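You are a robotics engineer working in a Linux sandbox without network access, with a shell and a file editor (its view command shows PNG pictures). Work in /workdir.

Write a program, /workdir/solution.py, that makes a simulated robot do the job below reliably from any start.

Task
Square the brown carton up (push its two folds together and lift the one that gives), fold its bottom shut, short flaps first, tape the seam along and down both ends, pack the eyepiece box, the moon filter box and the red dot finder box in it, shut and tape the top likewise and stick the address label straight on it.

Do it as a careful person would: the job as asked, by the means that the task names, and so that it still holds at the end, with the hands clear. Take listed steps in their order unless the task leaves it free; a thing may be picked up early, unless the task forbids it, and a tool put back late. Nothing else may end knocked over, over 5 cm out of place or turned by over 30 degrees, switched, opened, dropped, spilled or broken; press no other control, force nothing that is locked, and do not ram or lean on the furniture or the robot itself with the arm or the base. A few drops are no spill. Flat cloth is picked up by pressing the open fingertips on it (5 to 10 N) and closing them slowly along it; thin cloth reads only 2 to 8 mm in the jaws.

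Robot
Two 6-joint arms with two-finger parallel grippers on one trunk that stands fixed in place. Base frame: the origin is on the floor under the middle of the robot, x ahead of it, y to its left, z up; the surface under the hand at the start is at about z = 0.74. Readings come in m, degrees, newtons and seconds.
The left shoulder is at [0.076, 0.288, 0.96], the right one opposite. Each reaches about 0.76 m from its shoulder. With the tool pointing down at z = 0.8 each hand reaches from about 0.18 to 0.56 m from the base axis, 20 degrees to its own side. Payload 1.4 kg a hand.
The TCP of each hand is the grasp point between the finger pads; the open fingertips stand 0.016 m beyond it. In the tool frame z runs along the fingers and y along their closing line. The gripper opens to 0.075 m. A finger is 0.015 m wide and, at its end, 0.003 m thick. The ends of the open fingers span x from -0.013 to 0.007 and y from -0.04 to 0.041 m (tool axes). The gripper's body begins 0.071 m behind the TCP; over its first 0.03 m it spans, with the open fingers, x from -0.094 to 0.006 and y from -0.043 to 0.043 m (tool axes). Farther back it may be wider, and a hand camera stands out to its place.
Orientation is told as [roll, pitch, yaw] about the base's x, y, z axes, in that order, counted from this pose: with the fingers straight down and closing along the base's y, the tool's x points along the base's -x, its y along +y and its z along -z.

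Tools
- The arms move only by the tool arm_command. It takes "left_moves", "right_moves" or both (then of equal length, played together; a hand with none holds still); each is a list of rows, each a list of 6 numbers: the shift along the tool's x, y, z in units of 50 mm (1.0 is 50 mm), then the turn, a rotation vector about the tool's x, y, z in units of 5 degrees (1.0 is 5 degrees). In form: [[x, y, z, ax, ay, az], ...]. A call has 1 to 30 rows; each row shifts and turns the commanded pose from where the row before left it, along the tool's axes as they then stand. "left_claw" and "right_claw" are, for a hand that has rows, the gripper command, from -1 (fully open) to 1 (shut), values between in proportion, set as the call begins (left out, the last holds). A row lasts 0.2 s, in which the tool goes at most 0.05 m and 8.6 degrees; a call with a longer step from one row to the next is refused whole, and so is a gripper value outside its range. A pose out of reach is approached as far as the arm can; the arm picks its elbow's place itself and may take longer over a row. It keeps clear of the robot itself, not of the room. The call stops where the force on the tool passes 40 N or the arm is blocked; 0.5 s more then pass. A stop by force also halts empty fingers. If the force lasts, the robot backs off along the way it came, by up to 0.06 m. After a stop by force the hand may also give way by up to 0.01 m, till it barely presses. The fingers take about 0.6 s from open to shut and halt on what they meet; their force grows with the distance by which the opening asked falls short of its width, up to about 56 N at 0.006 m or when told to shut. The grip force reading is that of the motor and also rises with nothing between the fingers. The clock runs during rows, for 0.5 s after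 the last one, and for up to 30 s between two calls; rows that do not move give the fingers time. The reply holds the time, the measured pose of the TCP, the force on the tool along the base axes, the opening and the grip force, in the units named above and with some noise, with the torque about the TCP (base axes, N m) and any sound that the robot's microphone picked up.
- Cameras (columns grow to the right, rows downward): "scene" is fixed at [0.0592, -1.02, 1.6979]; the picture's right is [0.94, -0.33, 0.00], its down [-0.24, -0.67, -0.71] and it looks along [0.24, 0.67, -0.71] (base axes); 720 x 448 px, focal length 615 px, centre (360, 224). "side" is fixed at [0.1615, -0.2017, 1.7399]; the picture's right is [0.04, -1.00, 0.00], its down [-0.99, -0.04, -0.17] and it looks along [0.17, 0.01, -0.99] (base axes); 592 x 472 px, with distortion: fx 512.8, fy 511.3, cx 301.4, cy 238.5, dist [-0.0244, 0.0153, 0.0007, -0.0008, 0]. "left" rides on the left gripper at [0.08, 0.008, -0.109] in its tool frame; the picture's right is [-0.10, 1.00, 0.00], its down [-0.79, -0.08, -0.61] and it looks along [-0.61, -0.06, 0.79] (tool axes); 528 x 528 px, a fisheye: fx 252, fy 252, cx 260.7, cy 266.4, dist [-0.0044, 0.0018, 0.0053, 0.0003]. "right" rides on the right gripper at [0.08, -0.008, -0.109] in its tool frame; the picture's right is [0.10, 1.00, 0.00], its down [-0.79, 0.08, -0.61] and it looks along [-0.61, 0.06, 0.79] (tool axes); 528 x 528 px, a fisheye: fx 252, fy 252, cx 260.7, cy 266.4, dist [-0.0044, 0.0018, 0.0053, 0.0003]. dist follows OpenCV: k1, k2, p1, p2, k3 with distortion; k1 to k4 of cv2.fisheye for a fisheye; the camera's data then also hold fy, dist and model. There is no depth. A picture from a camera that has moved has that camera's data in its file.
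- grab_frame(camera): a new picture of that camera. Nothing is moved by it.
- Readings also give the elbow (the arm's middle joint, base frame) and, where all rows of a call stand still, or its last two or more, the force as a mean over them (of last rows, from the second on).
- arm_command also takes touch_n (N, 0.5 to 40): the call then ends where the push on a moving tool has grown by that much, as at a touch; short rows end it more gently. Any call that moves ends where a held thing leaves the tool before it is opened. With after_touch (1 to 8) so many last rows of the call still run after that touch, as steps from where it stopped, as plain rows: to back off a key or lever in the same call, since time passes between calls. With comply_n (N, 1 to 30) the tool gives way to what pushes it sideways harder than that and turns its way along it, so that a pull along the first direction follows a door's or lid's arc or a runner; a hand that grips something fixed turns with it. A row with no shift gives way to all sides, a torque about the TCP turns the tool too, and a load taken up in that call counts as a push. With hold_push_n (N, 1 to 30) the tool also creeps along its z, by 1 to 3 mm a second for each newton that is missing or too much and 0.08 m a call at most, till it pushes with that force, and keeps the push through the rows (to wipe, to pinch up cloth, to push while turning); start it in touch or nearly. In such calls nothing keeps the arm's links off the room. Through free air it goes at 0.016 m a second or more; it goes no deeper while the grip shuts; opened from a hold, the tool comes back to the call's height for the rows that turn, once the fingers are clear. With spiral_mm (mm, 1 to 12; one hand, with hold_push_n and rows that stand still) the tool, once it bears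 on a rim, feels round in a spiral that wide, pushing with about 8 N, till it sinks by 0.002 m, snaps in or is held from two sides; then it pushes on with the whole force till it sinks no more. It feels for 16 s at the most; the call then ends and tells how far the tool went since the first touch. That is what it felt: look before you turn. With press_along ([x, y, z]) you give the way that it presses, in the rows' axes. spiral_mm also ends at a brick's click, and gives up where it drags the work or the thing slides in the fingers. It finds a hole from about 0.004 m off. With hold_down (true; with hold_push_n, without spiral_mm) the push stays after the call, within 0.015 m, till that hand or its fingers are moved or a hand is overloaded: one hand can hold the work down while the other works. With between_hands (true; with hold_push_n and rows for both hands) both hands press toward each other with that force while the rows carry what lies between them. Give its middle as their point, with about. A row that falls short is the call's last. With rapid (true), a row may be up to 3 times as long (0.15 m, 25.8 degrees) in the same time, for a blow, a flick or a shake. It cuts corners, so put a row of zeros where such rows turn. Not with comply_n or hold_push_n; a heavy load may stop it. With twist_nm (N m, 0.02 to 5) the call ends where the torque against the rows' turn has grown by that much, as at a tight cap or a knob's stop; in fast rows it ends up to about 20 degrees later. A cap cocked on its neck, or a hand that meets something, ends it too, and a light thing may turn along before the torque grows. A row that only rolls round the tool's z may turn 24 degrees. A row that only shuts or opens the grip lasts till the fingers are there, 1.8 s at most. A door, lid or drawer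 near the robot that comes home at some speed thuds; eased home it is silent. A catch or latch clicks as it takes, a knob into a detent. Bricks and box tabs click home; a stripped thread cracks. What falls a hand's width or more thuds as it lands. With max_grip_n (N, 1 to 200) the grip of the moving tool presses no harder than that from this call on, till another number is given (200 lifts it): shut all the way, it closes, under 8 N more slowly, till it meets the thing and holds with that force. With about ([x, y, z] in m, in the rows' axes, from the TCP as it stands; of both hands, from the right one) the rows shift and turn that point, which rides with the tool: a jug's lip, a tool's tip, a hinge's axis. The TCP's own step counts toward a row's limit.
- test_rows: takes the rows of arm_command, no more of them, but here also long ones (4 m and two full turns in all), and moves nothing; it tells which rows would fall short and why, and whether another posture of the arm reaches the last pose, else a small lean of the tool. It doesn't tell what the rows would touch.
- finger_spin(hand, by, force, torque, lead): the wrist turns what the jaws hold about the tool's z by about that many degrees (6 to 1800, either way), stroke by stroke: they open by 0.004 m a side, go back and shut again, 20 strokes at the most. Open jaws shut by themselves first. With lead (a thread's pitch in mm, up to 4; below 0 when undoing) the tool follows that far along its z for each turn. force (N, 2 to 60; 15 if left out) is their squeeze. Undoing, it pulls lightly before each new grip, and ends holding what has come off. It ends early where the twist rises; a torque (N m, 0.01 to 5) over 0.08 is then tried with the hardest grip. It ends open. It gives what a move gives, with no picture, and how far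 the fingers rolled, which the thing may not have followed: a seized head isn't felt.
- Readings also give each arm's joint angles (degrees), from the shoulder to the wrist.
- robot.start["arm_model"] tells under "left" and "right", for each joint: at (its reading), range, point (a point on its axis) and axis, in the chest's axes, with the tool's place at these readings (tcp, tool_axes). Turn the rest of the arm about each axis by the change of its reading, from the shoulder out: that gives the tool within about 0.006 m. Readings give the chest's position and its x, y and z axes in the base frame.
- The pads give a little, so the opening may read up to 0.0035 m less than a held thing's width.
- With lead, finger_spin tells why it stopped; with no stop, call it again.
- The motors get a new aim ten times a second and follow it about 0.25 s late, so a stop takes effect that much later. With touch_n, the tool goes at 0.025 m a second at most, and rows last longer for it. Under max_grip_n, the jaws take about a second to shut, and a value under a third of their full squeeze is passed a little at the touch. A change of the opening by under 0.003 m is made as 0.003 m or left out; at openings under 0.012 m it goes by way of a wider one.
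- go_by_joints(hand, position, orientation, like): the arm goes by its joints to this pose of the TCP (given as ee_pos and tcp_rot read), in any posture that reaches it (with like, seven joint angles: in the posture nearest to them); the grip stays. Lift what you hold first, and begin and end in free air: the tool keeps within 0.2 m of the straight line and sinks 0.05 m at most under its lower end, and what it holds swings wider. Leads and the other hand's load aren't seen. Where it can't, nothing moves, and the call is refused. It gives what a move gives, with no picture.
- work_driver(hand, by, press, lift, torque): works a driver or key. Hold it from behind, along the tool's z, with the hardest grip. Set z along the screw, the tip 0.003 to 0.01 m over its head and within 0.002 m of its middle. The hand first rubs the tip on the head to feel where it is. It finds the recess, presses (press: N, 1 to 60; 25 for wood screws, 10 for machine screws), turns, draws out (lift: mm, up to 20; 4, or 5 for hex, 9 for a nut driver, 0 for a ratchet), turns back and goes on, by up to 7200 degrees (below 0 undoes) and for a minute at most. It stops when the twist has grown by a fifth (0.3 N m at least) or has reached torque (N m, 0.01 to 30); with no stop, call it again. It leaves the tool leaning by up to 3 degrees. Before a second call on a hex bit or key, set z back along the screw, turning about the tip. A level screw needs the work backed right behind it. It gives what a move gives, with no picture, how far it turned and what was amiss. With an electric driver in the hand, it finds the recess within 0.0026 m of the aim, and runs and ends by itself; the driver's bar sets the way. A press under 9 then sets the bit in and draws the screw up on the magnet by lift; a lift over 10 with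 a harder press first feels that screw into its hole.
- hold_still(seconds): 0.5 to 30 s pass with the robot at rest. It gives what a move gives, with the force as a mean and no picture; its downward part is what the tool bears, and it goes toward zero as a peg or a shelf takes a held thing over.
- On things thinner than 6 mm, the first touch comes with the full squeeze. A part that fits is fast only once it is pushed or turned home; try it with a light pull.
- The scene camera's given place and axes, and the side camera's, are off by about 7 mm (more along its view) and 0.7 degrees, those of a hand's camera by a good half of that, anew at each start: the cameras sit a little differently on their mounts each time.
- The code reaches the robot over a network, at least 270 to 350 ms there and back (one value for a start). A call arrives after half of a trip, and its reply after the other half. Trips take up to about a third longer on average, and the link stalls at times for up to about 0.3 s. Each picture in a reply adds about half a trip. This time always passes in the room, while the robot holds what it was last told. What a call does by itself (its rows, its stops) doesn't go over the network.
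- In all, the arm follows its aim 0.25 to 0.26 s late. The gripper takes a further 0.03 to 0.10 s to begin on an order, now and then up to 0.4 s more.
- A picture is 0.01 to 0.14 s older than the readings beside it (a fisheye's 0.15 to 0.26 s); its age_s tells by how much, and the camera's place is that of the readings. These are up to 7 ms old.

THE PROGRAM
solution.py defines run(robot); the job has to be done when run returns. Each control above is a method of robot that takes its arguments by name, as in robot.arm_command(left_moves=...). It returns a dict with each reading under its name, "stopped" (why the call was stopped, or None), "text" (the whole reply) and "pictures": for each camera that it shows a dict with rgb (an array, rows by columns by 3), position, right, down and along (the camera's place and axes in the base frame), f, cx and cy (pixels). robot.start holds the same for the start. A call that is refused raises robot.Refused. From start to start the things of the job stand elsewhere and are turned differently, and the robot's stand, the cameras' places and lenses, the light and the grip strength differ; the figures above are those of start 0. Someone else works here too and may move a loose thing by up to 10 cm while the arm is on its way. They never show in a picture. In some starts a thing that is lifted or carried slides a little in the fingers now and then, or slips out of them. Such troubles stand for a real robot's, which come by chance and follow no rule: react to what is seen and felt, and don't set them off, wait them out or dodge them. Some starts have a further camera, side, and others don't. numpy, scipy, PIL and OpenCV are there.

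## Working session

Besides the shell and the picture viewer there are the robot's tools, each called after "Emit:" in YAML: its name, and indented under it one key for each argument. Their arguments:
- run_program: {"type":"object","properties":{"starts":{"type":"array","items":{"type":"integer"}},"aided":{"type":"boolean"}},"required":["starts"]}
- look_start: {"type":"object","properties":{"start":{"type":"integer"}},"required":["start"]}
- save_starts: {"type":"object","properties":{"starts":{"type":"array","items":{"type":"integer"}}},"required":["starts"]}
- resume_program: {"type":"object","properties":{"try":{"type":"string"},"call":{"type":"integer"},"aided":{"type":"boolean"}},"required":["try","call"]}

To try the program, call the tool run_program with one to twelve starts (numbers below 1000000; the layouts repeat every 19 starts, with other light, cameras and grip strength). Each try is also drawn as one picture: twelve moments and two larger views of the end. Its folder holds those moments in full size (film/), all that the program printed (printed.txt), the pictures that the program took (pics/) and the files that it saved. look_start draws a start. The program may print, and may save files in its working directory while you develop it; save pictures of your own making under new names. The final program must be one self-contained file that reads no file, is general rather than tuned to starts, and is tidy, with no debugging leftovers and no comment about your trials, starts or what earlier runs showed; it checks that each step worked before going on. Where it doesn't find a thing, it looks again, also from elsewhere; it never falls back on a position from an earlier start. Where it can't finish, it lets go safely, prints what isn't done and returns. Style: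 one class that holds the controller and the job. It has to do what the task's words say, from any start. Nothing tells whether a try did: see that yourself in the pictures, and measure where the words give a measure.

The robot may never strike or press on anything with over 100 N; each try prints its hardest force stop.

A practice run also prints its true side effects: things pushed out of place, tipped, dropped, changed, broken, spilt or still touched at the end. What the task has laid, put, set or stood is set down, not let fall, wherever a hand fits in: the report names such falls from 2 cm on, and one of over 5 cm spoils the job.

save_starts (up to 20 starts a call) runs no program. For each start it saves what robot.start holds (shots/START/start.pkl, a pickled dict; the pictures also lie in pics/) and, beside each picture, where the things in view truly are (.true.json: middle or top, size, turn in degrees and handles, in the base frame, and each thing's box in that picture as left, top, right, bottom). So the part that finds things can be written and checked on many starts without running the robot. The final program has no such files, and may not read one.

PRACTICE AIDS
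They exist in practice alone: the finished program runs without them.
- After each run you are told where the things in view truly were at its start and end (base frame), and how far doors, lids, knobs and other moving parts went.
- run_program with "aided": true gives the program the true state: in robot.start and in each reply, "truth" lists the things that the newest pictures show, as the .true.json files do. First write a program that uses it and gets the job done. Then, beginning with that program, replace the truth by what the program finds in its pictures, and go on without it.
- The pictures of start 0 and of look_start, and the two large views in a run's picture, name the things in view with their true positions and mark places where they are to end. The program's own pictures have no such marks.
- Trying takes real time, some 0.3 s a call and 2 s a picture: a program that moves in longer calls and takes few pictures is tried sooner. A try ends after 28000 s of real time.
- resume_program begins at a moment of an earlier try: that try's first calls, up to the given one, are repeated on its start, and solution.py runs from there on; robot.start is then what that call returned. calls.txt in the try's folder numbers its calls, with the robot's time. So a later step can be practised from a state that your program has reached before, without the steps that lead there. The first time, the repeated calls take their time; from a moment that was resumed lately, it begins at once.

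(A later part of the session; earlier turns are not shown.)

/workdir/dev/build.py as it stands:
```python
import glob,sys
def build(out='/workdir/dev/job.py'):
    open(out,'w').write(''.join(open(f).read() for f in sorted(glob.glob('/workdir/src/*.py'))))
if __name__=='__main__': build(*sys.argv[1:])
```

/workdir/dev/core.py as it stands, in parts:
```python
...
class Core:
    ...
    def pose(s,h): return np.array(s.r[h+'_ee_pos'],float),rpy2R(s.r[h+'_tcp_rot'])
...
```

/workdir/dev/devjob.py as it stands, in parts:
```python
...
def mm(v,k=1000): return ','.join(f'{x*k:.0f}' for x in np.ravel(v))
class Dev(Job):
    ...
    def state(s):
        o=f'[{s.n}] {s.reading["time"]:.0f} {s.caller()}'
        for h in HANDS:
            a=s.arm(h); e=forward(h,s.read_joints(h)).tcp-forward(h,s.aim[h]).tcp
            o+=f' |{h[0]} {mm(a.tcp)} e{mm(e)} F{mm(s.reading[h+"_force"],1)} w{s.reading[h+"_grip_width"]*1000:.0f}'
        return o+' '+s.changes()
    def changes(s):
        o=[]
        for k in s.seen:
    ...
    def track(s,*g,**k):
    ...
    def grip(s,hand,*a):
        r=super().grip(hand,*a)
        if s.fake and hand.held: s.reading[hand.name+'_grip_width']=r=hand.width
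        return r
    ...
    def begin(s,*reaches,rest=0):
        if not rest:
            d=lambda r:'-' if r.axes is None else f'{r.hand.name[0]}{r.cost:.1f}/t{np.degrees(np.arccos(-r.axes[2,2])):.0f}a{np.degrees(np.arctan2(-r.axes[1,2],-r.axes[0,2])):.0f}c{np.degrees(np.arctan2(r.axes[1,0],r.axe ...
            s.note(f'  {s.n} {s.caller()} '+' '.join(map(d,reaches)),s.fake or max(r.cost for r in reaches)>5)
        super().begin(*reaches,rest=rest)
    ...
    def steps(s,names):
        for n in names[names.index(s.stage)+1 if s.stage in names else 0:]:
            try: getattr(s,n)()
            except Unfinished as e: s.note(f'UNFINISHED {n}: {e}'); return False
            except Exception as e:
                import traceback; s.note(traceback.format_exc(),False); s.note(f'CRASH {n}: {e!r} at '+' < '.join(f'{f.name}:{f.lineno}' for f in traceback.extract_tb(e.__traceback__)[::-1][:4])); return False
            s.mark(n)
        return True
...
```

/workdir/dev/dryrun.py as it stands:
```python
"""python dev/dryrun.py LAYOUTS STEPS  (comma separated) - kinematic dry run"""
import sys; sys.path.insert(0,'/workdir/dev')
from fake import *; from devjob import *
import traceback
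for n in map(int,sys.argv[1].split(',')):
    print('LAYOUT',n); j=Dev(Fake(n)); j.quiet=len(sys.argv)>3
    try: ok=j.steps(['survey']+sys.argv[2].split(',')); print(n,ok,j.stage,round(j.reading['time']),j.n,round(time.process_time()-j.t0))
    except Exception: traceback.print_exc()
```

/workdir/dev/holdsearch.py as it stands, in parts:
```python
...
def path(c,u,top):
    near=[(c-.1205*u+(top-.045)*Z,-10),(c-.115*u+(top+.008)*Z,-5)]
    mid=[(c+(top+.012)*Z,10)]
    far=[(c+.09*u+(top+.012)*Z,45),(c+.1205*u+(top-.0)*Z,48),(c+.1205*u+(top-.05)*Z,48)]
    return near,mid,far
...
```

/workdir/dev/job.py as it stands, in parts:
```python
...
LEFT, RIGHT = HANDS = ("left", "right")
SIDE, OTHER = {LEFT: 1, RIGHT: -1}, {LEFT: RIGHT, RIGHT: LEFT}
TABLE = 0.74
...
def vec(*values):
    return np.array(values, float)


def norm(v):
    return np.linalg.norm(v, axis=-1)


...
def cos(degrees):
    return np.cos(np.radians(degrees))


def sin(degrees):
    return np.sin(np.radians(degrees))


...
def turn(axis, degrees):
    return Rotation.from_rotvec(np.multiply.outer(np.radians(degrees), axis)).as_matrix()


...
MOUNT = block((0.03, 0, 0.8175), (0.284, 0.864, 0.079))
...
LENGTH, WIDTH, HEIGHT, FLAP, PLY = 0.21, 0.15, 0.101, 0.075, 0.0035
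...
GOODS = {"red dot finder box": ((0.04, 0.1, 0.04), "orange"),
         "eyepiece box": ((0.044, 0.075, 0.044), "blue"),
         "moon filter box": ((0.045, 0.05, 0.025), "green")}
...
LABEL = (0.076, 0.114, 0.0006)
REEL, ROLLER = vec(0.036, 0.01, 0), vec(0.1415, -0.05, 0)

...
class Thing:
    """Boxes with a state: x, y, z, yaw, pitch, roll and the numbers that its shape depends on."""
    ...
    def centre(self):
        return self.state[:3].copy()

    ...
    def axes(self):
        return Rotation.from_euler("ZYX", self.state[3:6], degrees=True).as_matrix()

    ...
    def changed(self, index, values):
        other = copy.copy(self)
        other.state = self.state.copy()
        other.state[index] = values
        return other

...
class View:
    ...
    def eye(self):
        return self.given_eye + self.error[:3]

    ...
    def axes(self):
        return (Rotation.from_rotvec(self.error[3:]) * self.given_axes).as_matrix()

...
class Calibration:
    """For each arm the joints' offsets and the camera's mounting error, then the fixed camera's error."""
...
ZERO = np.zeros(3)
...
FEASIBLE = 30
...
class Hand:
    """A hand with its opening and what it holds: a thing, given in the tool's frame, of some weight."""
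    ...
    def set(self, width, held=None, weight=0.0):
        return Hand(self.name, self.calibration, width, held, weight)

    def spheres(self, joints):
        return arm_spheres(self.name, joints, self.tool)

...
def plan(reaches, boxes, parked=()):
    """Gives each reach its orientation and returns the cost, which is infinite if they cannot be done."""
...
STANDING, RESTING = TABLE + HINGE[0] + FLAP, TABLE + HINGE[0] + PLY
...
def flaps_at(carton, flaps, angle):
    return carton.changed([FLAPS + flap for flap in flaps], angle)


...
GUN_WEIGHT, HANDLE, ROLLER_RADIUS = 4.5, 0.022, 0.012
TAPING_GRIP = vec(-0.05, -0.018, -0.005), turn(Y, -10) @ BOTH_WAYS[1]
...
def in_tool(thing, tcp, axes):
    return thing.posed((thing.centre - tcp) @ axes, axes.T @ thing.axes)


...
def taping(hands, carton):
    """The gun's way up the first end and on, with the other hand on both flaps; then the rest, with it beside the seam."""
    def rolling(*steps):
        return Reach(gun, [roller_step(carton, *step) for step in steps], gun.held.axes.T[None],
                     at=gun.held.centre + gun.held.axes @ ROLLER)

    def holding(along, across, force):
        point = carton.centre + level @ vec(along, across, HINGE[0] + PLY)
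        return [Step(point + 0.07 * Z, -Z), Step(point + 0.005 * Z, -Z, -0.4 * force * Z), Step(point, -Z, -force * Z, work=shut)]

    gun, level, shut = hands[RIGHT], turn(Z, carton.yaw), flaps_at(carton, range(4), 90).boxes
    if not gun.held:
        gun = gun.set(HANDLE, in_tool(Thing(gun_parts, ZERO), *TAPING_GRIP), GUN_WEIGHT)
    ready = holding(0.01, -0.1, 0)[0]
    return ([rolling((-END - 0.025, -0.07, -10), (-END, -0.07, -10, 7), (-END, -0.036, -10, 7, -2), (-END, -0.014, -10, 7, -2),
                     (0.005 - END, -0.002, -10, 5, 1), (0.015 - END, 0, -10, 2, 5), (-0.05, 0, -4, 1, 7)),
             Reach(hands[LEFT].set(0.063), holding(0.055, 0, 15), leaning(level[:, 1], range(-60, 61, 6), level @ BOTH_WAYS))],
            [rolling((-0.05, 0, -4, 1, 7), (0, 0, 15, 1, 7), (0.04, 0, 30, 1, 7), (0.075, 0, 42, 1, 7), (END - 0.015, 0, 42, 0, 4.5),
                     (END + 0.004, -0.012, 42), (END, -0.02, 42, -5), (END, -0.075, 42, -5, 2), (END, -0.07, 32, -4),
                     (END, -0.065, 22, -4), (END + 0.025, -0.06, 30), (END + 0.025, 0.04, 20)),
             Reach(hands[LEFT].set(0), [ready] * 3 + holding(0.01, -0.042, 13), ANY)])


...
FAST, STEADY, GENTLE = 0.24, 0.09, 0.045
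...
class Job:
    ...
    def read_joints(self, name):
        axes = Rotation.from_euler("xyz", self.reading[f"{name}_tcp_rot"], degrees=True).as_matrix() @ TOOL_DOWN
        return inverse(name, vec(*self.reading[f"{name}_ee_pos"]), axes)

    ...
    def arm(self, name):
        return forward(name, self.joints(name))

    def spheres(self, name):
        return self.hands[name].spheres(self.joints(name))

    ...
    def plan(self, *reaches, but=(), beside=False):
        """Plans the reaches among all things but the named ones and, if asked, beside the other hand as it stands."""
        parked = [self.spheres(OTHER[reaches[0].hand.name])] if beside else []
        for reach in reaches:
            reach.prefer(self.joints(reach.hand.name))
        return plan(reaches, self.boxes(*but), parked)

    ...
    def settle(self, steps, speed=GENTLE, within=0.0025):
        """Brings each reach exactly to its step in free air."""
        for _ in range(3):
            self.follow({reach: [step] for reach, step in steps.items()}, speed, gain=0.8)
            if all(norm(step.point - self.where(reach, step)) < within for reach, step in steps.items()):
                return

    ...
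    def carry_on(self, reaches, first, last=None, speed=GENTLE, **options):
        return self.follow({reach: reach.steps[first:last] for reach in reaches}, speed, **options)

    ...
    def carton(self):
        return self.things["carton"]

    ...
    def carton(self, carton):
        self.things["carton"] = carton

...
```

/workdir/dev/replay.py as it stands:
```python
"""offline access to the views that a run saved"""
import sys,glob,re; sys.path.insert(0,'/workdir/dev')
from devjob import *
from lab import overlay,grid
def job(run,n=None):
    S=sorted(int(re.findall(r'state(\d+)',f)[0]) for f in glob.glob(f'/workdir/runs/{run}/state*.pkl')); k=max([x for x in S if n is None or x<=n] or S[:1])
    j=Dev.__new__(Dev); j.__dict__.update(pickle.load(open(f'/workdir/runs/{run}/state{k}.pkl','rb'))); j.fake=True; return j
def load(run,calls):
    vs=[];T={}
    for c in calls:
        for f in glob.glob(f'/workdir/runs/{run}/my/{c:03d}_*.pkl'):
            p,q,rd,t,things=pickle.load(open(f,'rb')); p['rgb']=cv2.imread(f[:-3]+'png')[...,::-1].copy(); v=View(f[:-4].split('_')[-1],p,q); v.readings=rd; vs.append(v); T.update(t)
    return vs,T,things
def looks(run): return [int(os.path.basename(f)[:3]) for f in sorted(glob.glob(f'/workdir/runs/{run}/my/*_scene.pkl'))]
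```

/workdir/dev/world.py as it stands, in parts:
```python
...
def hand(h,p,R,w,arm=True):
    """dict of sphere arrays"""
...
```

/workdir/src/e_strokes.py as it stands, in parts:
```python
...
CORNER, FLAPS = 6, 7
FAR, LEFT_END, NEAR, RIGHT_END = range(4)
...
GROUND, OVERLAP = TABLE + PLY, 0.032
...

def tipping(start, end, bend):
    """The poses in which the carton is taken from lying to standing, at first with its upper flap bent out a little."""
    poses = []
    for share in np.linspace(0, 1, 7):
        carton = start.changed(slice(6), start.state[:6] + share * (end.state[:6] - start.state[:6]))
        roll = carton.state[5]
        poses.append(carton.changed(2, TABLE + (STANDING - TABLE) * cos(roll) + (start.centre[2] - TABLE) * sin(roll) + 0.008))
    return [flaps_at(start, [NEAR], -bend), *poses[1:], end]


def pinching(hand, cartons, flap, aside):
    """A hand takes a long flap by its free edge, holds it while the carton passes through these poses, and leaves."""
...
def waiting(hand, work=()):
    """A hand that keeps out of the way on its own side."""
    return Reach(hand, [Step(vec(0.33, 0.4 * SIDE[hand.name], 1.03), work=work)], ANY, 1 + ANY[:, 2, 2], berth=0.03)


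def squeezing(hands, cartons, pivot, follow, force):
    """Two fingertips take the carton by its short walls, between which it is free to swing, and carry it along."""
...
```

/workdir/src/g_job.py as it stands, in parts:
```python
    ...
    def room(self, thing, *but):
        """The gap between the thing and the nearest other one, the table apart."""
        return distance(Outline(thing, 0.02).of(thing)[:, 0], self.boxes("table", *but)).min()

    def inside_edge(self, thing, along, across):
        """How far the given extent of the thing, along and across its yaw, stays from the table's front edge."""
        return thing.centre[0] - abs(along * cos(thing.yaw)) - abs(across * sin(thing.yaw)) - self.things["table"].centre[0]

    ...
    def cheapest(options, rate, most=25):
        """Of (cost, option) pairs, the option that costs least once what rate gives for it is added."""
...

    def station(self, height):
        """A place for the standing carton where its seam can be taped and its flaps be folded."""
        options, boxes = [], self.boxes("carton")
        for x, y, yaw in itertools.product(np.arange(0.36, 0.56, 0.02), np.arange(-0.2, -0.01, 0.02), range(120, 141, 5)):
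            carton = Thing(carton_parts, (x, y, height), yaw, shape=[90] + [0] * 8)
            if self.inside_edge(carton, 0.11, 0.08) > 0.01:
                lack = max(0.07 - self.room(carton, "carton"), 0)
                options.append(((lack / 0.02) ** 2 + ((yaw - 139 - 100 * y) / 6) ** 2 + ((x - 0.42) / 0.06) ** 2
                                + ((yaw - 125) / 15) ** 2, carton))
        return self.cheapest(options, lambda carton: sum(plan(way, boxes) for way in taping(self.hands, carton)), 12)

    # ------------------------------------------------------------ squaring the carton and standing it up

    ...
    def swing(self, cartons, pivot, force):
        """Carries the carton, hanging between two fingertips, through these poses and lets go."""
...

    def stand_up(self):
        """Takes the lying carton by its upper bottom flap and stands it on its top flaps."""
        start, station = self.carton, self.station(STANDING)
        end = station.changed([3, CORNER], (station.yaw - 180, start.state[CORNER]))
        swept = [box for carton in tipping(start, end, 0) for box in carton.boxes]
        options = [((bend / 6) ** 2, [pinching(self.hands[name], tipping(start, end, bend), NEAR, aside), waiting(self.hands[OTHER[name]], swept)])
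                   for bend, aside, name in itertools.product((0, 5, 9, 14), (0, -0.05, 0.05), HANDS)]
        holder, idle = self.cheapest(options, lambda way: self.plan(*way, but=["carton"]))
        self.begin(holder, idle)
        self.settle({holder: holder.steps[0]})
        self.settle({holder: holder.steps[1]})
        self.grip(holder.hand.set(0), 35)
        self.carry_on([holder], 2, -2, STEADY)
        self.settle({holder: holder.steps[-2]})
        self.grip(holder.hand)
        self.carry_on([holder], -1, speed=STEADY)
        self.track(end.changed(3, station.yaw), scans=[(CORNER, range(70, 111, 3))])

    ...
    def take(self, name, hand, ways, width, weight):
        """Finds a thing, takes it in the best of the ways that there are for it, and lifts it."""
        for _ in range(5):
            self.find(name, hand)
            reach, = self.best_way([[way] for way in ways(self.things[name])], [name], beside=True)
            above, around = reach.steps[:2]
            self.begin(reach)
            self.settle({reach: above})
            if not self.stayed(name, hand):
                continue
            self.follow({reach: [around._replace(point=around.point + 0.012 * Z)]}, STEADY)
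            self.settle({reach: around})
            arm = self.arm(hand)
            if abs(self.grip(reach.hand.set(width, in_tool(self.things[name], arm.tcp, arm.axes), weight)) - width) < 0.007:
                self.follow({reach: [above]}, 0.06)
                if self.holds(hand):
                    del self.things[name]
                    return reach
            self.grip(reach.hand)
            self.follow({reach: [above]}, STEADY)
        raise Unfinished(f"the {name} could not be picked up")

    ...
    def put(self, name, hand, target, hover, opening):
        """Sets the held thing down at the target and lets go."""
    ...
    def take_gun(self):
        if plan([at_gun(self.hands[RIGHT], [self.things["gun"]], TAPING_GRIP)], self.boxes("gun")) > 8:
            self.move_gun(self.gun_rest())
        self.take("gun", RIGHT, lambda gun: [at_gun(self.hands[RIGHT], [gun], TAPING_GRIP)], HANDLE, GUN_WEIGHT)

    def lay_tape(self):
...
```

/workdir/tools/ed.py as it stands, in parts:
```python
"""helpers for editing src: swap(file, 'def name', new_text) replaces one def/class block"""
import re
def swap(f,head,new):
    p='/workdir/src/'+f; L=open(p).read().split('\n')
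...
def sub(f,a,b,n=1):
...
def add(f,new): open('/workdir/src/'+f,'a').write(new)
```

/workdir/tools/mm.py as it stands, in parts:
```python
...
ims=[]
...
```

View /workdir/runs/059_start4/film.png

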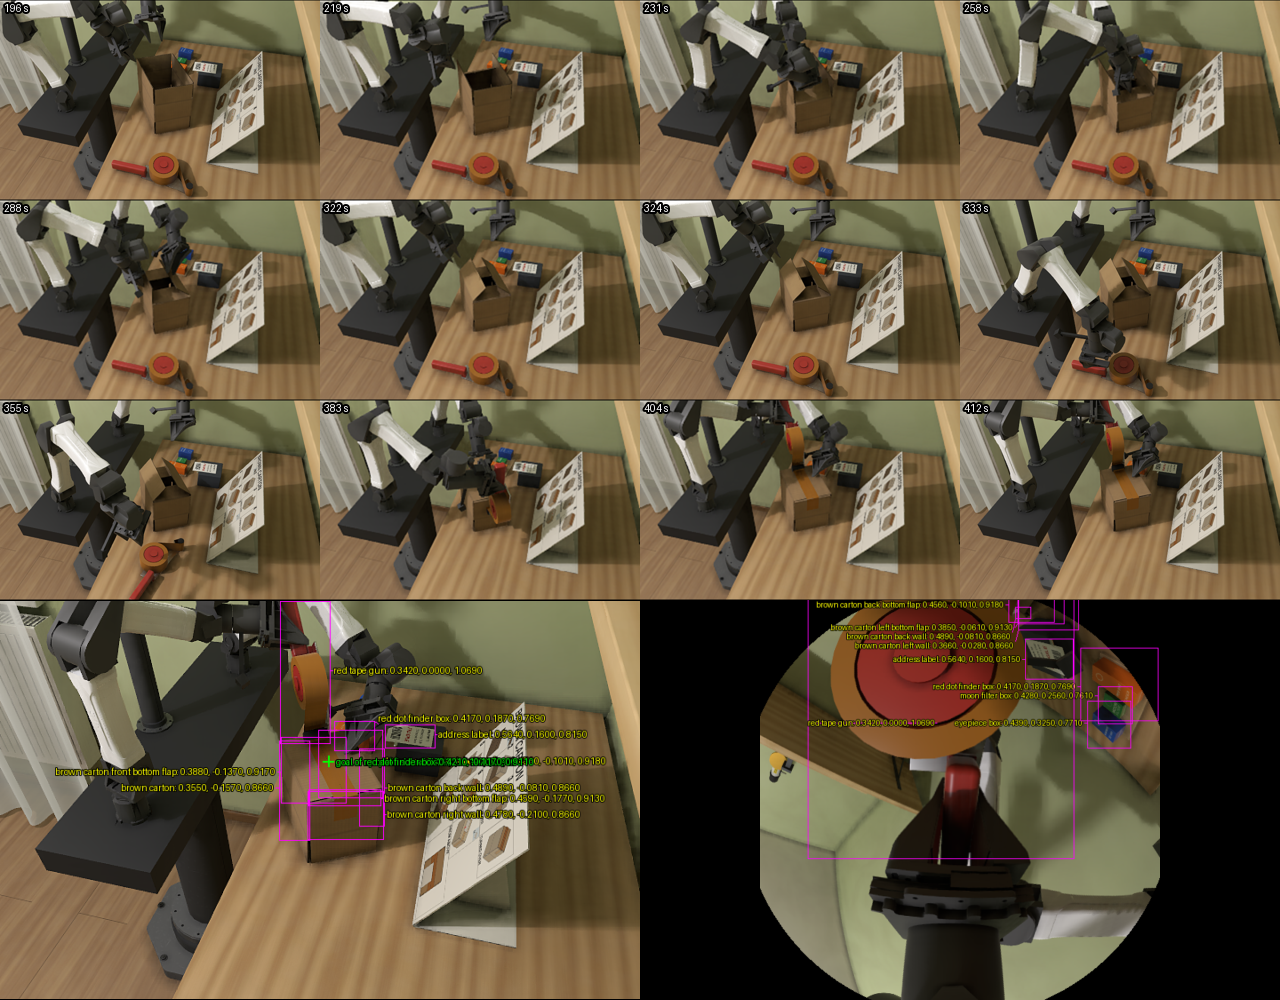

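```bash
cd /workdir; cat > /tmp/a.py <<'E'
import sys; sys.path.insert(0,'/workdir/dev')
from replay import *
def recs(p):
    f=open(p,'rb')
    while 1:
        try: yield pickle.load(f)
        except EOFError: return
j=job('059_start4')
for n,c,aim,r in recs('/workdir/runs/059_start4/log.pkl'):
    if n in(211,212):
        j.reading=r
        for nm,q in(('meas',{h:j.read_joints(h) for h in HANDS}),('aim',aim)):
            S={h:Hand(h,j.calibration,0.0 if h==LEFT else .022).spheres(q[h]) for h in HANDS}
            d=norm(S[LEFT][0][:,None]-S[RIGHT][0])-S[LEFT][1][:,None]-S[RIGHT][1]
            i,k=np.unravel_index(d.argmin(),d.shape); N=len(S[LEFT][1])
            print(n,nm,mm(d.min()),'L',i-N,mm(S[LEFT][0][i]),'R',k-N,mm(S[RIGHT][0][k]),[np.degrees(q[h]).round() for h in HANDS])
        print(r['left_elbow'],r['right_elbow'])
E
python /tmp/a.py; python tools/mm.py 2 500 runs/059_start4/my/22*
```

```text
211 meas 52 L -9 380,134,1101 R -91 327,56,1095 [array([27., 42., 87., -1., 33., 26.]), array([ 70.,  -5., 122., -15., 134., -30.])]
211 aim 42 L -10 362,142,1091 R -91 324,67,1094 [array([28., 47., 90.,  4., 39., 24.]), array([ 70.,  -5., 122., -17., 132., -28.])]
[0.2341, 0.21, 1.1569] [0.0583, -0.3041, 1.223]
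212 meas 49 L -9 380,134,1101 R -91 324,62,1093 [array([27., 42., 87., -2., 33., 26.]), array([ 71.,  -4., 121., -15., 136., -31.])]
212 aim 22 L -11 337,155,1121 R -91 305,100,1114 [array([28., 47., 90.,  4., 39., 24.]), array([ 76.,   2., 115., -21., 141., -33.])]
[0.2341, 0.21, 1.1569] [0.0608, -0.2981, 1.2231]Traceback (most recent call last):
  File "/workdir/tools/mm.py", line 9, in <module>
    im=cv2.imread(f); im=cv2.resize(im,(int(im.shape[1]*H/im.shape[0]),H),interpolation=cv2.INTER_AREA if H<im.shape[0] else cv2.INTER_CUBIC)
                                            ^^^^^^^^
AttributeError: 'NoneType' object has no attribute 'shape'
```

```bash
cd /workdir; sed -i 's/Hand(h,j.calibration,0.0 if h==LEFT else .022)/j.hands[h]/; s/k-N,/k-len(S[RIGHT][1]),/' /tmp/a.py; python /tmp/a.py; grep -l "other arm" runs/*/trace.txt runs/*/printed.txt; python tools/mm.py 3 420 '59/22*'
```

```text
211 meas 31 L -11 324,163,1152 R -97 302,94,1157 [array([27., 42., 87., -1., 33., 26.]), array([ 70.,  -5., 122., -15., 134., -30.])]
211 aim 26 L -42 431,-7,914 R -28 390,-15,908 [array([28., 47., 90.,  4., 39., 24.]), array([ 70.,  -5., 122., -17., 132., -28.])]
[0.2341, 0.21, 1.1569] [0.0583, -0.3041, 1.223]
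212 meas 25 L -11 324,163,1152 R -97 299,101,1155 [array([27., 42., 87., -2., 33., 26.]), array([ 71.,  -4., 121., -15., 136., -31.])]
212 aim 5 L -13 288,181,1180 R -97 277,135,1176 [array([28., 47., 90.,  4., 39., 24.]), array([ 76.,   2., 115., -21., 141., -33.])]
[0.2341, 0.21, 1.1569] [0.0608, -0.2981, 1.2231]
runs/054_start4/trace.txt
runs/059_start4/trace.txt
runs/054_start4/printed.txt
runs/059_start4/printed.txt
3
```

View /workdir/v/m.png

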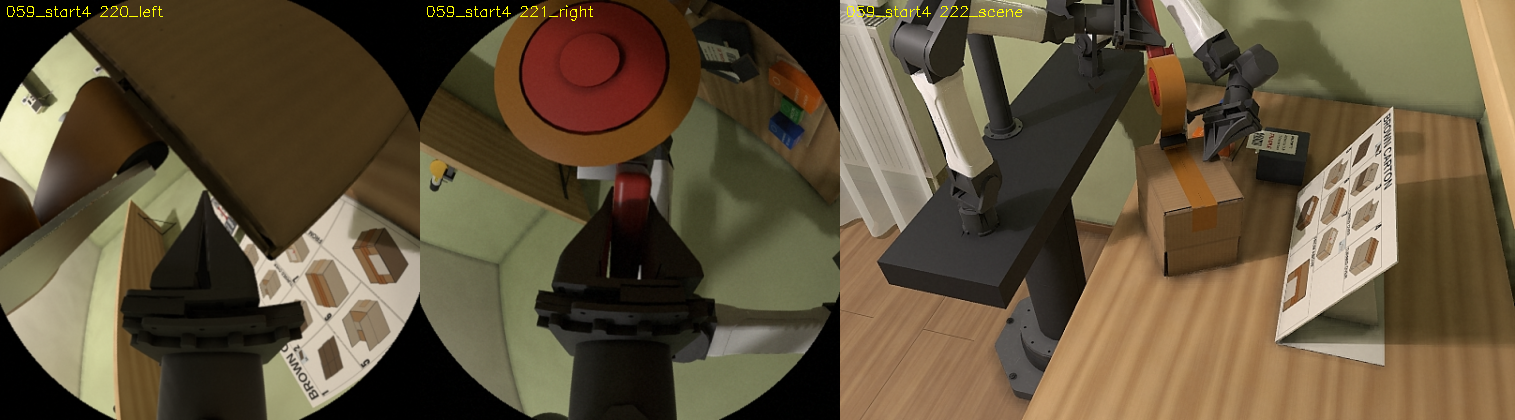

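```bash
cd /workdir; grep -B3 -A1 "other arm" runs/054_start4/trace.txt | cut -c1-170; cat > /tmp/a.py <<'E'
import sys; sys.path.insert(0,'/workdir/dev')
from replay import *
def recs(p):
    f=open(p,'rb')
    while 1:
        try: yield pickle.load(f)
        except EOFError: return
for run in sorted(glob.glob('/workdir/runs/05[3-9]*')):
  run=os.path.basename(run)
  j=job(run); out=[]
  for n,c,aim,r in recs(f'/workdir/runs/{run}/log.pkl'):
    if c!='arm_command': continue
    j.reading=r; o=[]
    for nm,q in(('meas',{h:j.read_joints(h) for h in HANDS}),('aim',aim)):
        S={h:Hand(h,j.calibration,r[h+'_grip_width']).spheres(q[h]) for h in HANDS}
        d=norm(S[LEFT][0][:,None]-S[RIGHT][0])-S[LEFT][1][:,None]-S[RIGHT][1]
        i,k=np.unravel_index(d.argmin(),d.shape); o+=[round(d.min()*1000),i,k]
    out.append((o,n,'other arm' in r['text']))
  print(run,[x for x in sorted(out,key=lambda x:x[0][3]) if not x[2]][:4],[x for x in out if x[2]][:1])
E
python /tmp/a.py | sed 's/np.int64//g'
```

```text
[95] 216 bend |l 332,-127,979 e-4,17,1 F-4,7,4 w3 |r 427,-225,986 e54,-48,27 F5,-13,11 w0 C=358,-150,866,-51,90 fT=-4
[96] 217 bend |l 331,-126,978 e-5,18,1 F-4,7,2 w3 |r 427,-224,986 e63,-50,34 F5,-13,11 w0 W=75
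[97] 218 bend |l 331,-126,978 e-5,19,1 F-4,7,4 w3 |r 427,-224,986 e63,-49,42 F6,-12,10 w0 C=358,-148,866,-51,90
     > right hand out of reach, approached as far as the arm can: row 1 (row 1: the arm would meet the other arm; short by 0.008 m and 0.0 degrees)
[98] 220 bend |l 331,-125,978 e-5,19,1 F-2,6,2 w3 |r 427,-223,982 e-3,28,-8 F4,-6,12 w0 rB=8 bB=0
053_start4 [([54, (67), (64), 49, (67), (65)], 19, False), ([61, (67), (66), 56, (67), (66)], 17, False), ([60, (67), (66), 66, (67), (51)], 18, False), ([83, (67), (67), 86, (67), (67)], 20, False)] []
053_start7 [([35, (67), (51), 32, (67), (51)], 20, False), ([57, (67), (51), 56, (67), (66)], 19, False), ([65, (67), (67), 66, (67), (67)], 17, False), ([69, (67), (67), 79, (67), (67)], 18, False)] []
054_start4 [([32, (51), (59), -20, (30), (55)], 96, False), ([35, (51), (59), -15, (41), (59)], 95, False), ([39, (50), (55), -8, (40), (55)], 94, False), ([43, (50), (55), 2, (40), (55)], 93, False)] [([32, (51), (59), -19, (31), (59)], 97, True)]
055_start4 [([73, (64), (51), -3, (8), (3)], 125, False), ([9, (51), (63), 2, (50), (59)], 106, False), ([14, (51), (67), 5, (66), (67)], 105, False), ([3, (51), (67), 7, (50), (63)], 107, False)] []
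056_start4 [([36, (64), (50), -10, (40), (30)], 127, False), ([0, (64), (51), -10, (28), (15)], 128, False), ([1, (64), (51), -4, (64), (51)], 129, False), ([4, (64), (41), 4, (64), (51)], 130, False)] []
057_start4 [([-4, (40), (55), -6, (50), (55)], 128, False), ([33, (2), (17), 0, (40), (43)], 127, False), ([0, (30), (43), 2, (50), (55)], 129, False), ([41, (2), (11), 10, (30), (33)], 126, False)] []
058_start4 [([6, (56), (67), 5, (56), (67)], 125, False), ([1, (56), (67), 7, (56), (67)], 126, False), ([11, (56), (67), 9, (56), (67)], 124, False), ([7, (56), (67), 14, (78), (80)], 127, False)] []
059_start4 [([52, (85), (3), 42, (84), (3)], 211, False), ([63, (50), (55), 54, (50), (55)], 206, False), ([62, (83), (51), 58, (84), (41)], 209, False), ([62, (83), (51), 59, (83), (51)], 210, False)] [([49, (85), (3), 22, (83), (3)], 212, True)]
```

```bash
cd /workdir; python - <<'E'
import sys; sys.path.insert(0,'tools')
from ed import *
sub('e_strokes.py','''    gun, level, shut = hands[RIGHT], turn(Z, carton.yaw), flaps_at(carton, range(4), 90).boxes
    if not gun.held:
        gun = gun.set(HANDLE, in_tool(Thing(gun_parts, ZERO), *TAPING_GRIP), GUN_WEIGHT)
''','''    level, shut = turn(Z, carton.yaw), flaps_at(carton, range(4), 90).boxes
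    held = hands[RIGHT].held or in_tool(Thing(gun_parts, ZERO), *TAPING_GRIP)
    gun = hands[RIGHT].set(HANDLE, held, GUN_WEIGHT)
    gun.tool = np.vstack([gun.tool, [*(held.centre + held.axes @ BUTT), 0.042]])  # The robot keeps wide of its other arm.
''')
sub('e_strokes.py','''gun.held.axes.T[None],
                     at=gun.held.centre + gun.held.axes @ ROLLER)''','''held.axes.T[None], at=held.centre + held.axes @ ROLLER)''')
sub('b_things.py',"REEL, ROLLER = vec(0.036, 0.01, 0), vec(0.1415, -0.05, 0)","BUTT, REEL, ROLLER = vec(-0.14, -0.017, 0), vec(0.036, 0.01, 0), vec(0.1415, -0.05, 0)")
E
python dev/build.py; cat > /tmp/b.py <<'E'
import sys; sys.path.insert(0,'/workdir/dev')
from job import *
cal=Calibration(); hands={h:Hand(h,cal) for h in HANDS}
boxes=[MOUNT]+Thing(table_parts,(.2,0,TABLE)).boxes
H={'S':STANDING,'R':RESTING}[sys.argv[1]]
for yaw in (120,130,140,150):
    print('yaw',yaw,'  y=',*[f'{y:5.2f}' for y in np.arange(-.24,0.0,.04)])
    for x in (.32,.36,.40,.44,.48,.52):
        o=[]
        for y in np.arange(-.24,0.0,.04):
            c=Thing(carton_parts,(x,y,H),yaw,shape=[90]+[0]*8)
            o.append(sum(plan(w,boxes) for w in taping(hands,c)))
        print(f'{x:.2f}        ',*[f'{v:5.1f}' for v in o])
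E
python /tmp/b.py S > /tmp/S.txt & python /tmp/b.py R > /tmp/R.txt; wait; paste /tmp/S.txt /tmp/R.txt
```

```text
yaw 120   y= -0.24 -0.20 -0.16 -0.12 -0.08 -0.04	yaw 120   y= -0.24 -0.20 -0.16 -0.12 -0.08 -0.04
0.32           5.7   1.5   0.1   0.8  27.4   inf	0.32           inf   inf   inf   inf   inf   inf
0.36           7.2   1.8   0.2  23.0   inf   inf	0.36           inf   inf   5.6   2.7  14.7   inf
0.40           7.5   1.5  13.2   inf   inf   inf	0.40           inf   inf   8.1  20.7   inf   inf
0.44          14.5   8.1   inf   inf   inf   inf	0.44           inf  13.2   inf   inf   inf   inf
0.48          37.7   inf   inf   inf   inf   inf	0.48           inf   inf   inf   inf   inf   inf
0.52           inf   inf   inf   inf   inf   inf	0.52           inf   inf   inf   inf   inf   inf
yaw 130   y= -0.24 -0.20 -0.16 -0.12 -0.08 -0.04	yaw 130   y= -0.24 -0.20 -0.16 -0.12 -0.08 -0.04
0.32           inf   6.0   1.8   0.2   0.0   0.9	0.32           inf   inf   inf   inf   3.5   7.7
0.36           inf   inf   1.8   0.1   0.0   7.5	0.36           inf   inf   inf   inf   1.2   4.7
0.40           inf   inf   1.6   0.0   0.3  21.7	0.40           inf   inf   inf   4.0   0.5   1.7
0.44           inf   7.5   1.6   0.0  12.7   inf	0.44           inf   inf   inf   1.9   0.0   7.2
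0.48           inf   9.6   2.9   1.2   inf   inf	0.48           inf   inf   4.5   1.0  12.5   inf
0.52          24.7  13.2   7.4   9.8   inf   inf	0.52           inf  13.0   4.6   7.7   inf   inf
yaw 140   y= -0.24 -0.20 -0.16 -0.12 -0.08 -0.04	yaw 140   y= -0.24 -0.20 -0.16 -0.12 -0.08 -0.04
0.32           inf   inf   inf   2.4   0.3   0.0	0.32           inf   inf   inf   inf   inf   2.2
0.36           inf   inf   inf   3.1   0.3   0.0	0.36           inf   inf   inf   inf   inf   1.5
0.40           inf   inf   inf   3.1   0.2   0.0	0.40           inf   inf   inf   inf   4.5   0.7
0.44           inf   inf   inf   2.3   0.1   0.0	0.44           inf   inf   inf   inf   2.5   0.1
0.48           inf   inf   7.0   1.7   0.0   0.0	0.48           inf   inf   inf   inf   0.9   0.0
0.52           inf   inf   8.4   2.8   0.6   0.1	0.52           inf   inf   inf   4.2   0.3   0.0
yaw 150   y= -0.24 -0.20 -0.16 -0.12 -0.08 -0.04	yaw 150   y= -0.24 -0.20 -0.16 -0.12 -0.08 -0.04
0.32           inf   inf   inf   inf   4.0   0.6	0.32           inf   inf   inf   inf   inf   inf
0.36           inf   inf   inf   inf   4.9   1.0	0.36           inf   inf   inf   inf   inf   inf
0.40           inf   inf   inf   inf   4.9   1.0	0.40           inf   inf   inf   inf   inf   inf
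0.44           inf   inf   inf   inf   3.9   0.6	0.44           inf   inf   inf   inf   inf   4.2
0.48           inf   inf   inf   inf   2.4   0.1	0.48           inf   inf   inf   inf   inf   2.5
0.52           inf   inf   inf   inf   inf   inf	0.52           inf   inf   inf   inf   5.1   0.8
```

```bash
cd /workdir
python - <<'E'
import sys; sys.path.insert(0,'tools')
from ed import *
swap('g_job.py','def station','''
    def station(self, height):
        """A place for the upright carton amid those where its seam can be taped."""
        options, boxes = [], self.boxes("carton")
        for x, y, yaw in itertools.product(np.arange(0.32, 0.57, 0.02), np.arange(-0.19, -0.02, 0.01), range(120, 143, 3)):
            carton = Thing(carton_parts, (x, y, height), yaw, shape=[90] + [0] * 8)
            aside = y + 0.125 - 0.0062 * (yaw - 130) + 0.25 * (x - 0.4) - 0.42 * (STANDING - height)
            if abs(aside) < 0.04 and self.inside_edge(carton, 0.11, 0.08) > 0.01:
                lack = max(0.07 - self.room(carton, "carton"), 0)
                options.append(((lack / 0.02) ** 2 + (aside / 0.018) ** 2 + ((x - 0.43) / 0.06) ** 2 + ((yaw - 131) / 10) ** 2, carton))
        return self.cheapest(options, lambda carton: sum(plan(way, boxes) for way in taping(self.hands, carton)), 12)
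''')
swap('e_strokes.py','def tipping','''
def between(start, end, share):
    return start.changed(slice(6), start.state[:6] + share * (end.state[:6] - start.state[:6]))


def raising(start, end, bend):
    """The poses in which the carton is taken from lying to standing, at first with its upper flap bent out a little."""
    poses = []
    for share in np.linspace(0, 1, 7)[1:]:
        carton = between(start, end, share)
        roll = carton.state[5]
        poses.append(carton.changed(2, TABLE + (end.centre[2] - TABLE) * cos(roll) + (start.centre[2] - TABLE) * sin(roll) + 0.008))
    return [flaps_at(start, [NEAR], -bend), *poses, end]


def laying(start, end):
    """The poses in which the carton, hung by its taped end, comes off its open flaps and is rolled over one onto its wall."""
    def on_foot(carton, roll, lift=0.0):
        rolled = carton.changed(5, roll)
        return rolled.changed(slice(3), carton.centre + (carton.axes - rolled.axes) @ foot + lift * Z)

    foot = vec(0, -WIDTH / 2 - PLY, STANDING - TABLE)
    hanging = on_foot(end, 133, 0.015)
    poses = [between(start, hanging, share) for share in (0, 0.2, 0.45, 0.75)]
    poses = [pose.changed(2, TABLE - pose.axes[2] @ foot + lift) for pose, lift in zip(poses, (0, 0, 0, 0.012))]
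    return poses + [hanging, on_foot(end, 133, 0.003)] + [on_foot(end, roll) for roll in (122, 110, 100, 90)]
''')
swap('g_job.py','def stand_up','''
    def shift_carton(self, target):
        self.swing([between(self.carton, target, share) for share in np.linspace(0, 1, 4)], ZERO, 4.5)
        self.track(self.carton.changed(slice(6), target.state[:6]))

    def raisings(self, start, end):
        """Ways to take the lying carton by its upper long flap and to stand it up, each after what it costs."""
        swept = [box for carton in raising(start, end, 0) for box in carton.boxes]
        return [((bend / 6) ** 2, [pinching(self.hands[name], raising(start, end, bend), NEAR, aside), waiting(self.hands[OTHER[name]], swept)])
                for bend, aside, name in itertools.product((0, 5, 9, 14), (0, -0.05, 0.05), HANDS)]

    def stand_up(self, height=STANDING):
        """Stands the lying carton at its station with the end up that faces the robot."""
        station = self.station(height)
        end = self.carton.changed(slice(6), station.state[:6]).changed(3, station.yaw - 180)
        holder, idle = self.cheapest(self.raisings(self.carton, end), lambda way: self.plan(*way, but=["carton"]))
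        self.begin(holder, idle)
        self.settle({holder: holder.steps[0]})
        self.settle({holder: holder.steps[1]})
        self.grip(holder.hand.set(0), 35)
        self.carry_on([holder], 2, -2, STEADY)
        self.settle({holder: holder.steps[-2]})
        self.grip(holder.hand)
        self.carry_on([holder], -1, speed=STEADY)
        self.track(end.changed(3, station.yaw), scans=[(CORNER, range(70, 111, 3))] * (height == STANDING))

    def lay_down(self):
        """Lays the carton, which stands on its top flaps, on a long wall with those flaps towards the robot."""
        start = Thing(carton_parts, self.carton.centre, self.carton.yaw - 180, 0, 180, [90] + [0] * 4 + [90] * 4)
        station, boxes, options = self.station(RESTING), self.boxes("carton"), []
        pivot, upright = vec(0, 0.05, -0.03), start.changed(slice(6), station.state[:6] - 180 * np.eye(6)[3])
        for x, y, yaw in itertools.product(np.arange(0.32, 0.57, 0.02), np.arange(-0.2, -0.03, 0.02), (-90, -80, -70, -60)):
            end = start.changed(slice(6), (x, y, GROUND + WIDTH / 2, yaw, 0, 90))
            if self.inside_edge(end, 0.08, 0.126) > 0:
                options.append(((norm(end.centre[:2] - start.centre[:2]) / 0.07) ** 2 + ((yaw + 75) / 20) ** 2, end))

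        def rate(end):
            poses = laying(start, end)
            lack = max(0.035 - min(self.room(pose, "carton") for pose in poses[1::2]), 0)
            cost = (lack / 0.008) ** 2 + (plan(squeezing(self.hands, poses, pivot, 0.7, 4), boxes) if lack < 0.025 else np.inf)
            return cost + min(plan(way, boxes) + bend for bend, way in self.raisings(end, upright)[::6]) if cost < FEASIBLE else np.inf

        end = self.cheapest(options, rate, 12)
        self.swing(laying(start, end), pivot, 4)
        self.track(end)

    def turn_over(self):
        self.lay_down()
        self.stand_up(RESTING)
''')
add('g_job.py','''
    def tape(self):
        if sum(plan(way, self.boxes("carton")) for way in taping(self.hands, self.carton)) > 7:
            self.shift_carton(self.station(self.carton.centre[2]))
        self.take_gun()
        rest = self.gun_left
        self.lay_tape()
        self.put("gun", RIGHT, rest, 0.06, 0.056)
        self.track(self.carton)
''')
sub('g_job.py',"                    del self.things[name]\n","                    self.gun_left = self.things.pop(name)\n")
sub('dev/devjob.py',"        return o+' '+s.changes()","""        for h in HANDS:
            H=s.hands[h].held; nm=H and (H.parts is gun_parts and 'red tape gun' or [k for k,v in GOODS.items() if v[1]==H.colour][:1] and [k for k,v in GOODS.items() if v[1]==H.colour][0])
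            if nm and nm in s.seen:
                a=s.arm(h); t=s.T[nm]; o+=' held '+mm((vec(*t['centre'])-a.tcp)@a.axes-H.centre)
                if 'handles' in t: o+=' hd '+mm((vec(*t['handles'][0])-a.tcp)@a.axes-H.centre-H.axes@vec(-.093,-.018,0))
        return o+' '+s.changes()""")
E
python dev/build.py; time python dev/dryrun.py 4 square,stand_up,shut,tape,turn_over 2>&1 | tail -22
```

```text
LAYOUT 4
== 0 survey t=0 cpu=0 wall=0
  0 drag l0.9/t18a120c-164 r0.3/t9a90c150
  7 push_f l2.4/t30a80c170 r1.3/t6a-100c170
  19 overbe l0.3/t54a90c180 r0.4/t0a-180c-100
== 28 square t=54 cpu=10 wall=10
  28 stand_ l3.8/t42a-0c-0 r0.2/t18a180c-104
== 45 stand_up t=82 cpu=13 wall=13
== 45 shut t=82 cpu=13 wall=13
  48 take r1.2/t0a-180c180
  58 put rinf/t1a23c180
  69 take r2.5/t10a-180c-0
  79 lay_ta r1.5/t10a-176c-0 l0.1/t30a132c132
  87 lay_ta l0.4/t63a85c124
  96 put rinf/t10a-176c-0
== 107 tape t=195 cpu=15 wall=15
  107 swing l1.2/t54a101c61 r1.2/t63a-100c102
  118 stand_ l2.3/t35a-0c-0 r0.3/t18a180c61
== 134 turn_over t=239 cpu=26 wall=26
4 True turn_over 239 134 26
real	0m26.699s
user	0m26.487s
sys	0m0.220s
```

```bash
cd /workdir; cat > solution.py <<'E'
import sys; sys.path.insert(0,'/workdir/dev')
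from devjob import *
def run(robot):
    j=Dev(robot); j.steps(['survey','square','stand_up','fold_short_flaps','fold_long_flaps','tape','turn_over'])
E
```

```text
(no output)
```

Emit:
resume_program:
  try: "058_start4"
  call: 168
  aided: true

```text
start 4: the program ran to its end; ended at 502 s after 86 calls; force stops 0; side effects: none; picture: runs/060_start4/film.png
truly, at the start (base frame, m): brown carton middle [0.44, -0.12, 0.742], turned -90.0 degrees; eyepiece box middle [0.439, 0.325, 0.771], turned -99.0 degrees; brown carton inside top [0.395, -0.12, 0.818], turned -90.0 degrees; moon filter box middle [0.428, 0.256, 0.761], turned -99.0 degrees; red dot finder box middle [0.417, 0.187, 0.769], turned -99.0 degrees; address label middle [0.564, 0.16, 0.815], turned -90.0 degrees; brown carton left bottom flap middle [0.355, -0.09, 0.748], turned to 0.0 degrees (shut 90.0, open 0.0); brown carton front bottom flap middle [0.351, -0.12, 0.742], turned to 0.0 degrees (shut 90.0, open 0.0); goods board middle [0.428, 0.256, 0.744], turned -99.0 degrees; brown carton left wall middle [0.44, -0.09, 0.748], turned to 2.0 degrees (shut 90.0, open 0.0); brown carton back bottom flap middle [0.351, -0.27, 0.751], turned to 0.0 degrees (shut 90.0, open 0.0); brown carton right bottom flap middle [0.355, -0.3, 0.744], turned to -0.0 degrees (shut 90.0, open 0.0); brown carton back wall middle [0.44, -0.27, 0.751], turned to 178.0 degrees (shut 90.0, open 0.0); brown carton left top flap middle [0.525, -0.09, 0.748], turned to 0.0 degrees (shut 90.0, open 0.0); brown carton front top flap middle [0.529, -0.12, 0.742], turned to 0.0 degrees (shut 90.0, open 0.0); brown carton right wall middle [0.44, -0.3, 0.744], turned to 2.0 degrees (shut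 90.0, open 0.0)
truly, at the end (base frame, m): brown carton middle [0.346, -0.147, 0.895], turned -63.0 degrees; eyepiece box middle [0.439, 0.325, 0.771], turned -99.0 degrees; brown carton inside top [0.386, -0.127, 0.819], turned -63.0 degrees; moon filter box middle [0.428, 0.256, 0.761], turned -99.0 degrees; red dot finder box middle [0.417, 0.187, 0.769], turned -99.0 degrees; address label middle [0.564, 0.16, 0.815], turned -90.0 degrees; brown carton front top flap middle [0.267, -0.186, 0.894], turned to 1.4 degrees (shut 90.0, open 0.0); brown carton right top flap middle [0.319, -0.283, 0.819], turned to 0.0 degrees (shut 90.0, open 0.0); brown carton left top flap middle [0.224, -0.092, 0.818], turned to 1.1 degrees (shut 90.0, open 0.0); brown carton back top flap middle [0.269, -0.191, 0.742], turned to 1.0 degrees (shut 90.0, open 0.0); brown carton front bottom flap middle [0.391, -0.124, 0.857], turned to 90.2 degrees (shut 90.0, open 0.0); brown carton right wall middle [0.395, -0.244, 0.819], turned to 87.9 degrees (shut 90.0, open 0.0); brown carton left wall middle [0.299, -0.053, 0.818], turned to 87.9 degrees (shut 90.0, open 0.0); brown carton right bottom flap middle [0.42, -0.189, 0.817], turned to 89.9 degrees (shut 90.0, open 0.0); brown carton left bottom flap middle [0.358, -0.067, 0.82], turned to 89.9 degrees (shut 90.0, open 0.0); brown carton back wall middle [0.348, -0.151, 0.742], turned to 92.1 degrees (shut 90.0, open 0.0)
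truly, parts that move: brown carton left bottom flap turns from 90 (shut) to 0 (open) degrees: 0 at the start, 0 to 90 on the way, 89.9 at the end; brown carton front bottom flap turns from 90 (shut) to 0 (open) degrees: 0 at the start, 0 to 90.3 on the way, 90.2 at the end; brown carton left wall turns from 90 (shut) to 0 (open) degrees: 2 at the start, 2 to 87.9 on the way, 87.9 at the end; brown carton back bottom flap turns from 90 (shut) to 0 (open) degrees: 0 at the start, 0 to 88.7 on the way, 88.7 at the end; brown carton right bottom flap turns from 90 (shut) to 0 (open) degrees: -0 at the start, -0 to 90 on the way, 89.9 at the end; brown carton back wall turns from 90 (shut) to 0 (open) degrees: 178 at the start, 92.1 to 178 on the way, 92.1 at the end; brown carton left top flap turns from 90 (shut) to 0 (open) degrees: 0 at the start, 0 to 1.2 on the way, 1.1 at the end; brown carton front top flap turns from 90 (shut) to 0 (open) degrees: 0 at the start, 0 to 1.4 on the way, 1.4 at the end
  track 179 sc67 at 421,-117,866 y130 err -1,-0,0 y-0.2 W87/88 fl 47,88,42,88 {'lB': 88, 'fB': 44, 'bB': 46, 'rB': 88} guess 1,3,0 y-2
  find 182 gun sc70 at 457,-439,769 y0 err -3,0,0 y0.1
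  stayed True 186 gun sc60 at 457,-439,769 y0 err -3,0,0 y0.1
  190 put rinf/t0a-77c180
  find 200 gun sc65 at 447,-431,769 y75 err -2,0,0 y0.6
  stayed True 204 gun sc60 at 447,-431,769 y75 err -2,0,0 y0.6
     > the left forearm leant on something, up to 5 N
     > the left forearm leant on something, up to 6 N
     > the left forearm leant on something, up to 6 N
     > the left forearm leant on something, up to 5 N
     > heard: snap
  226 put rinf/t10a-178c-0
  track 238 sc59 at 419,-118,866 y130 err -2,-0,0 y-0.3 W88/88 fl 89,90,90,90 {'lB': 90, 'fB': 90, 'bB': 89, 'rB': 90} guess -2,-0,0 y-0
== 238 tape t=458 cpu=6 wall=152
  track 251 sc61 at 344,-149,818 y-63 err -3,0,-0 y0.2 W92/88 fl 0,0,0,0 {'lB': 90, 'fB': 90, 'bB': 89, 'rB': 90} guess -96,-29,-0 y7
     > left hand out of reach, approached as far as the arm can: row 10 (row 10: the arm would meet the robot's body; short by 0.032 m and 2.0 degrees)
     > left hand out of reach, approached as far as the arm can: row 1 (row 1: the arm would meet the robot's body; short by 0.034 m and 3.0 degrees)
     > left hand out of reach, approached as far as the arm can: row 1 (row 1: the arm would meet the robot's body; short by 0.033 m and 3.0 degrees)
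UNFINISHED turn_over: the hands were stopped on their way
```

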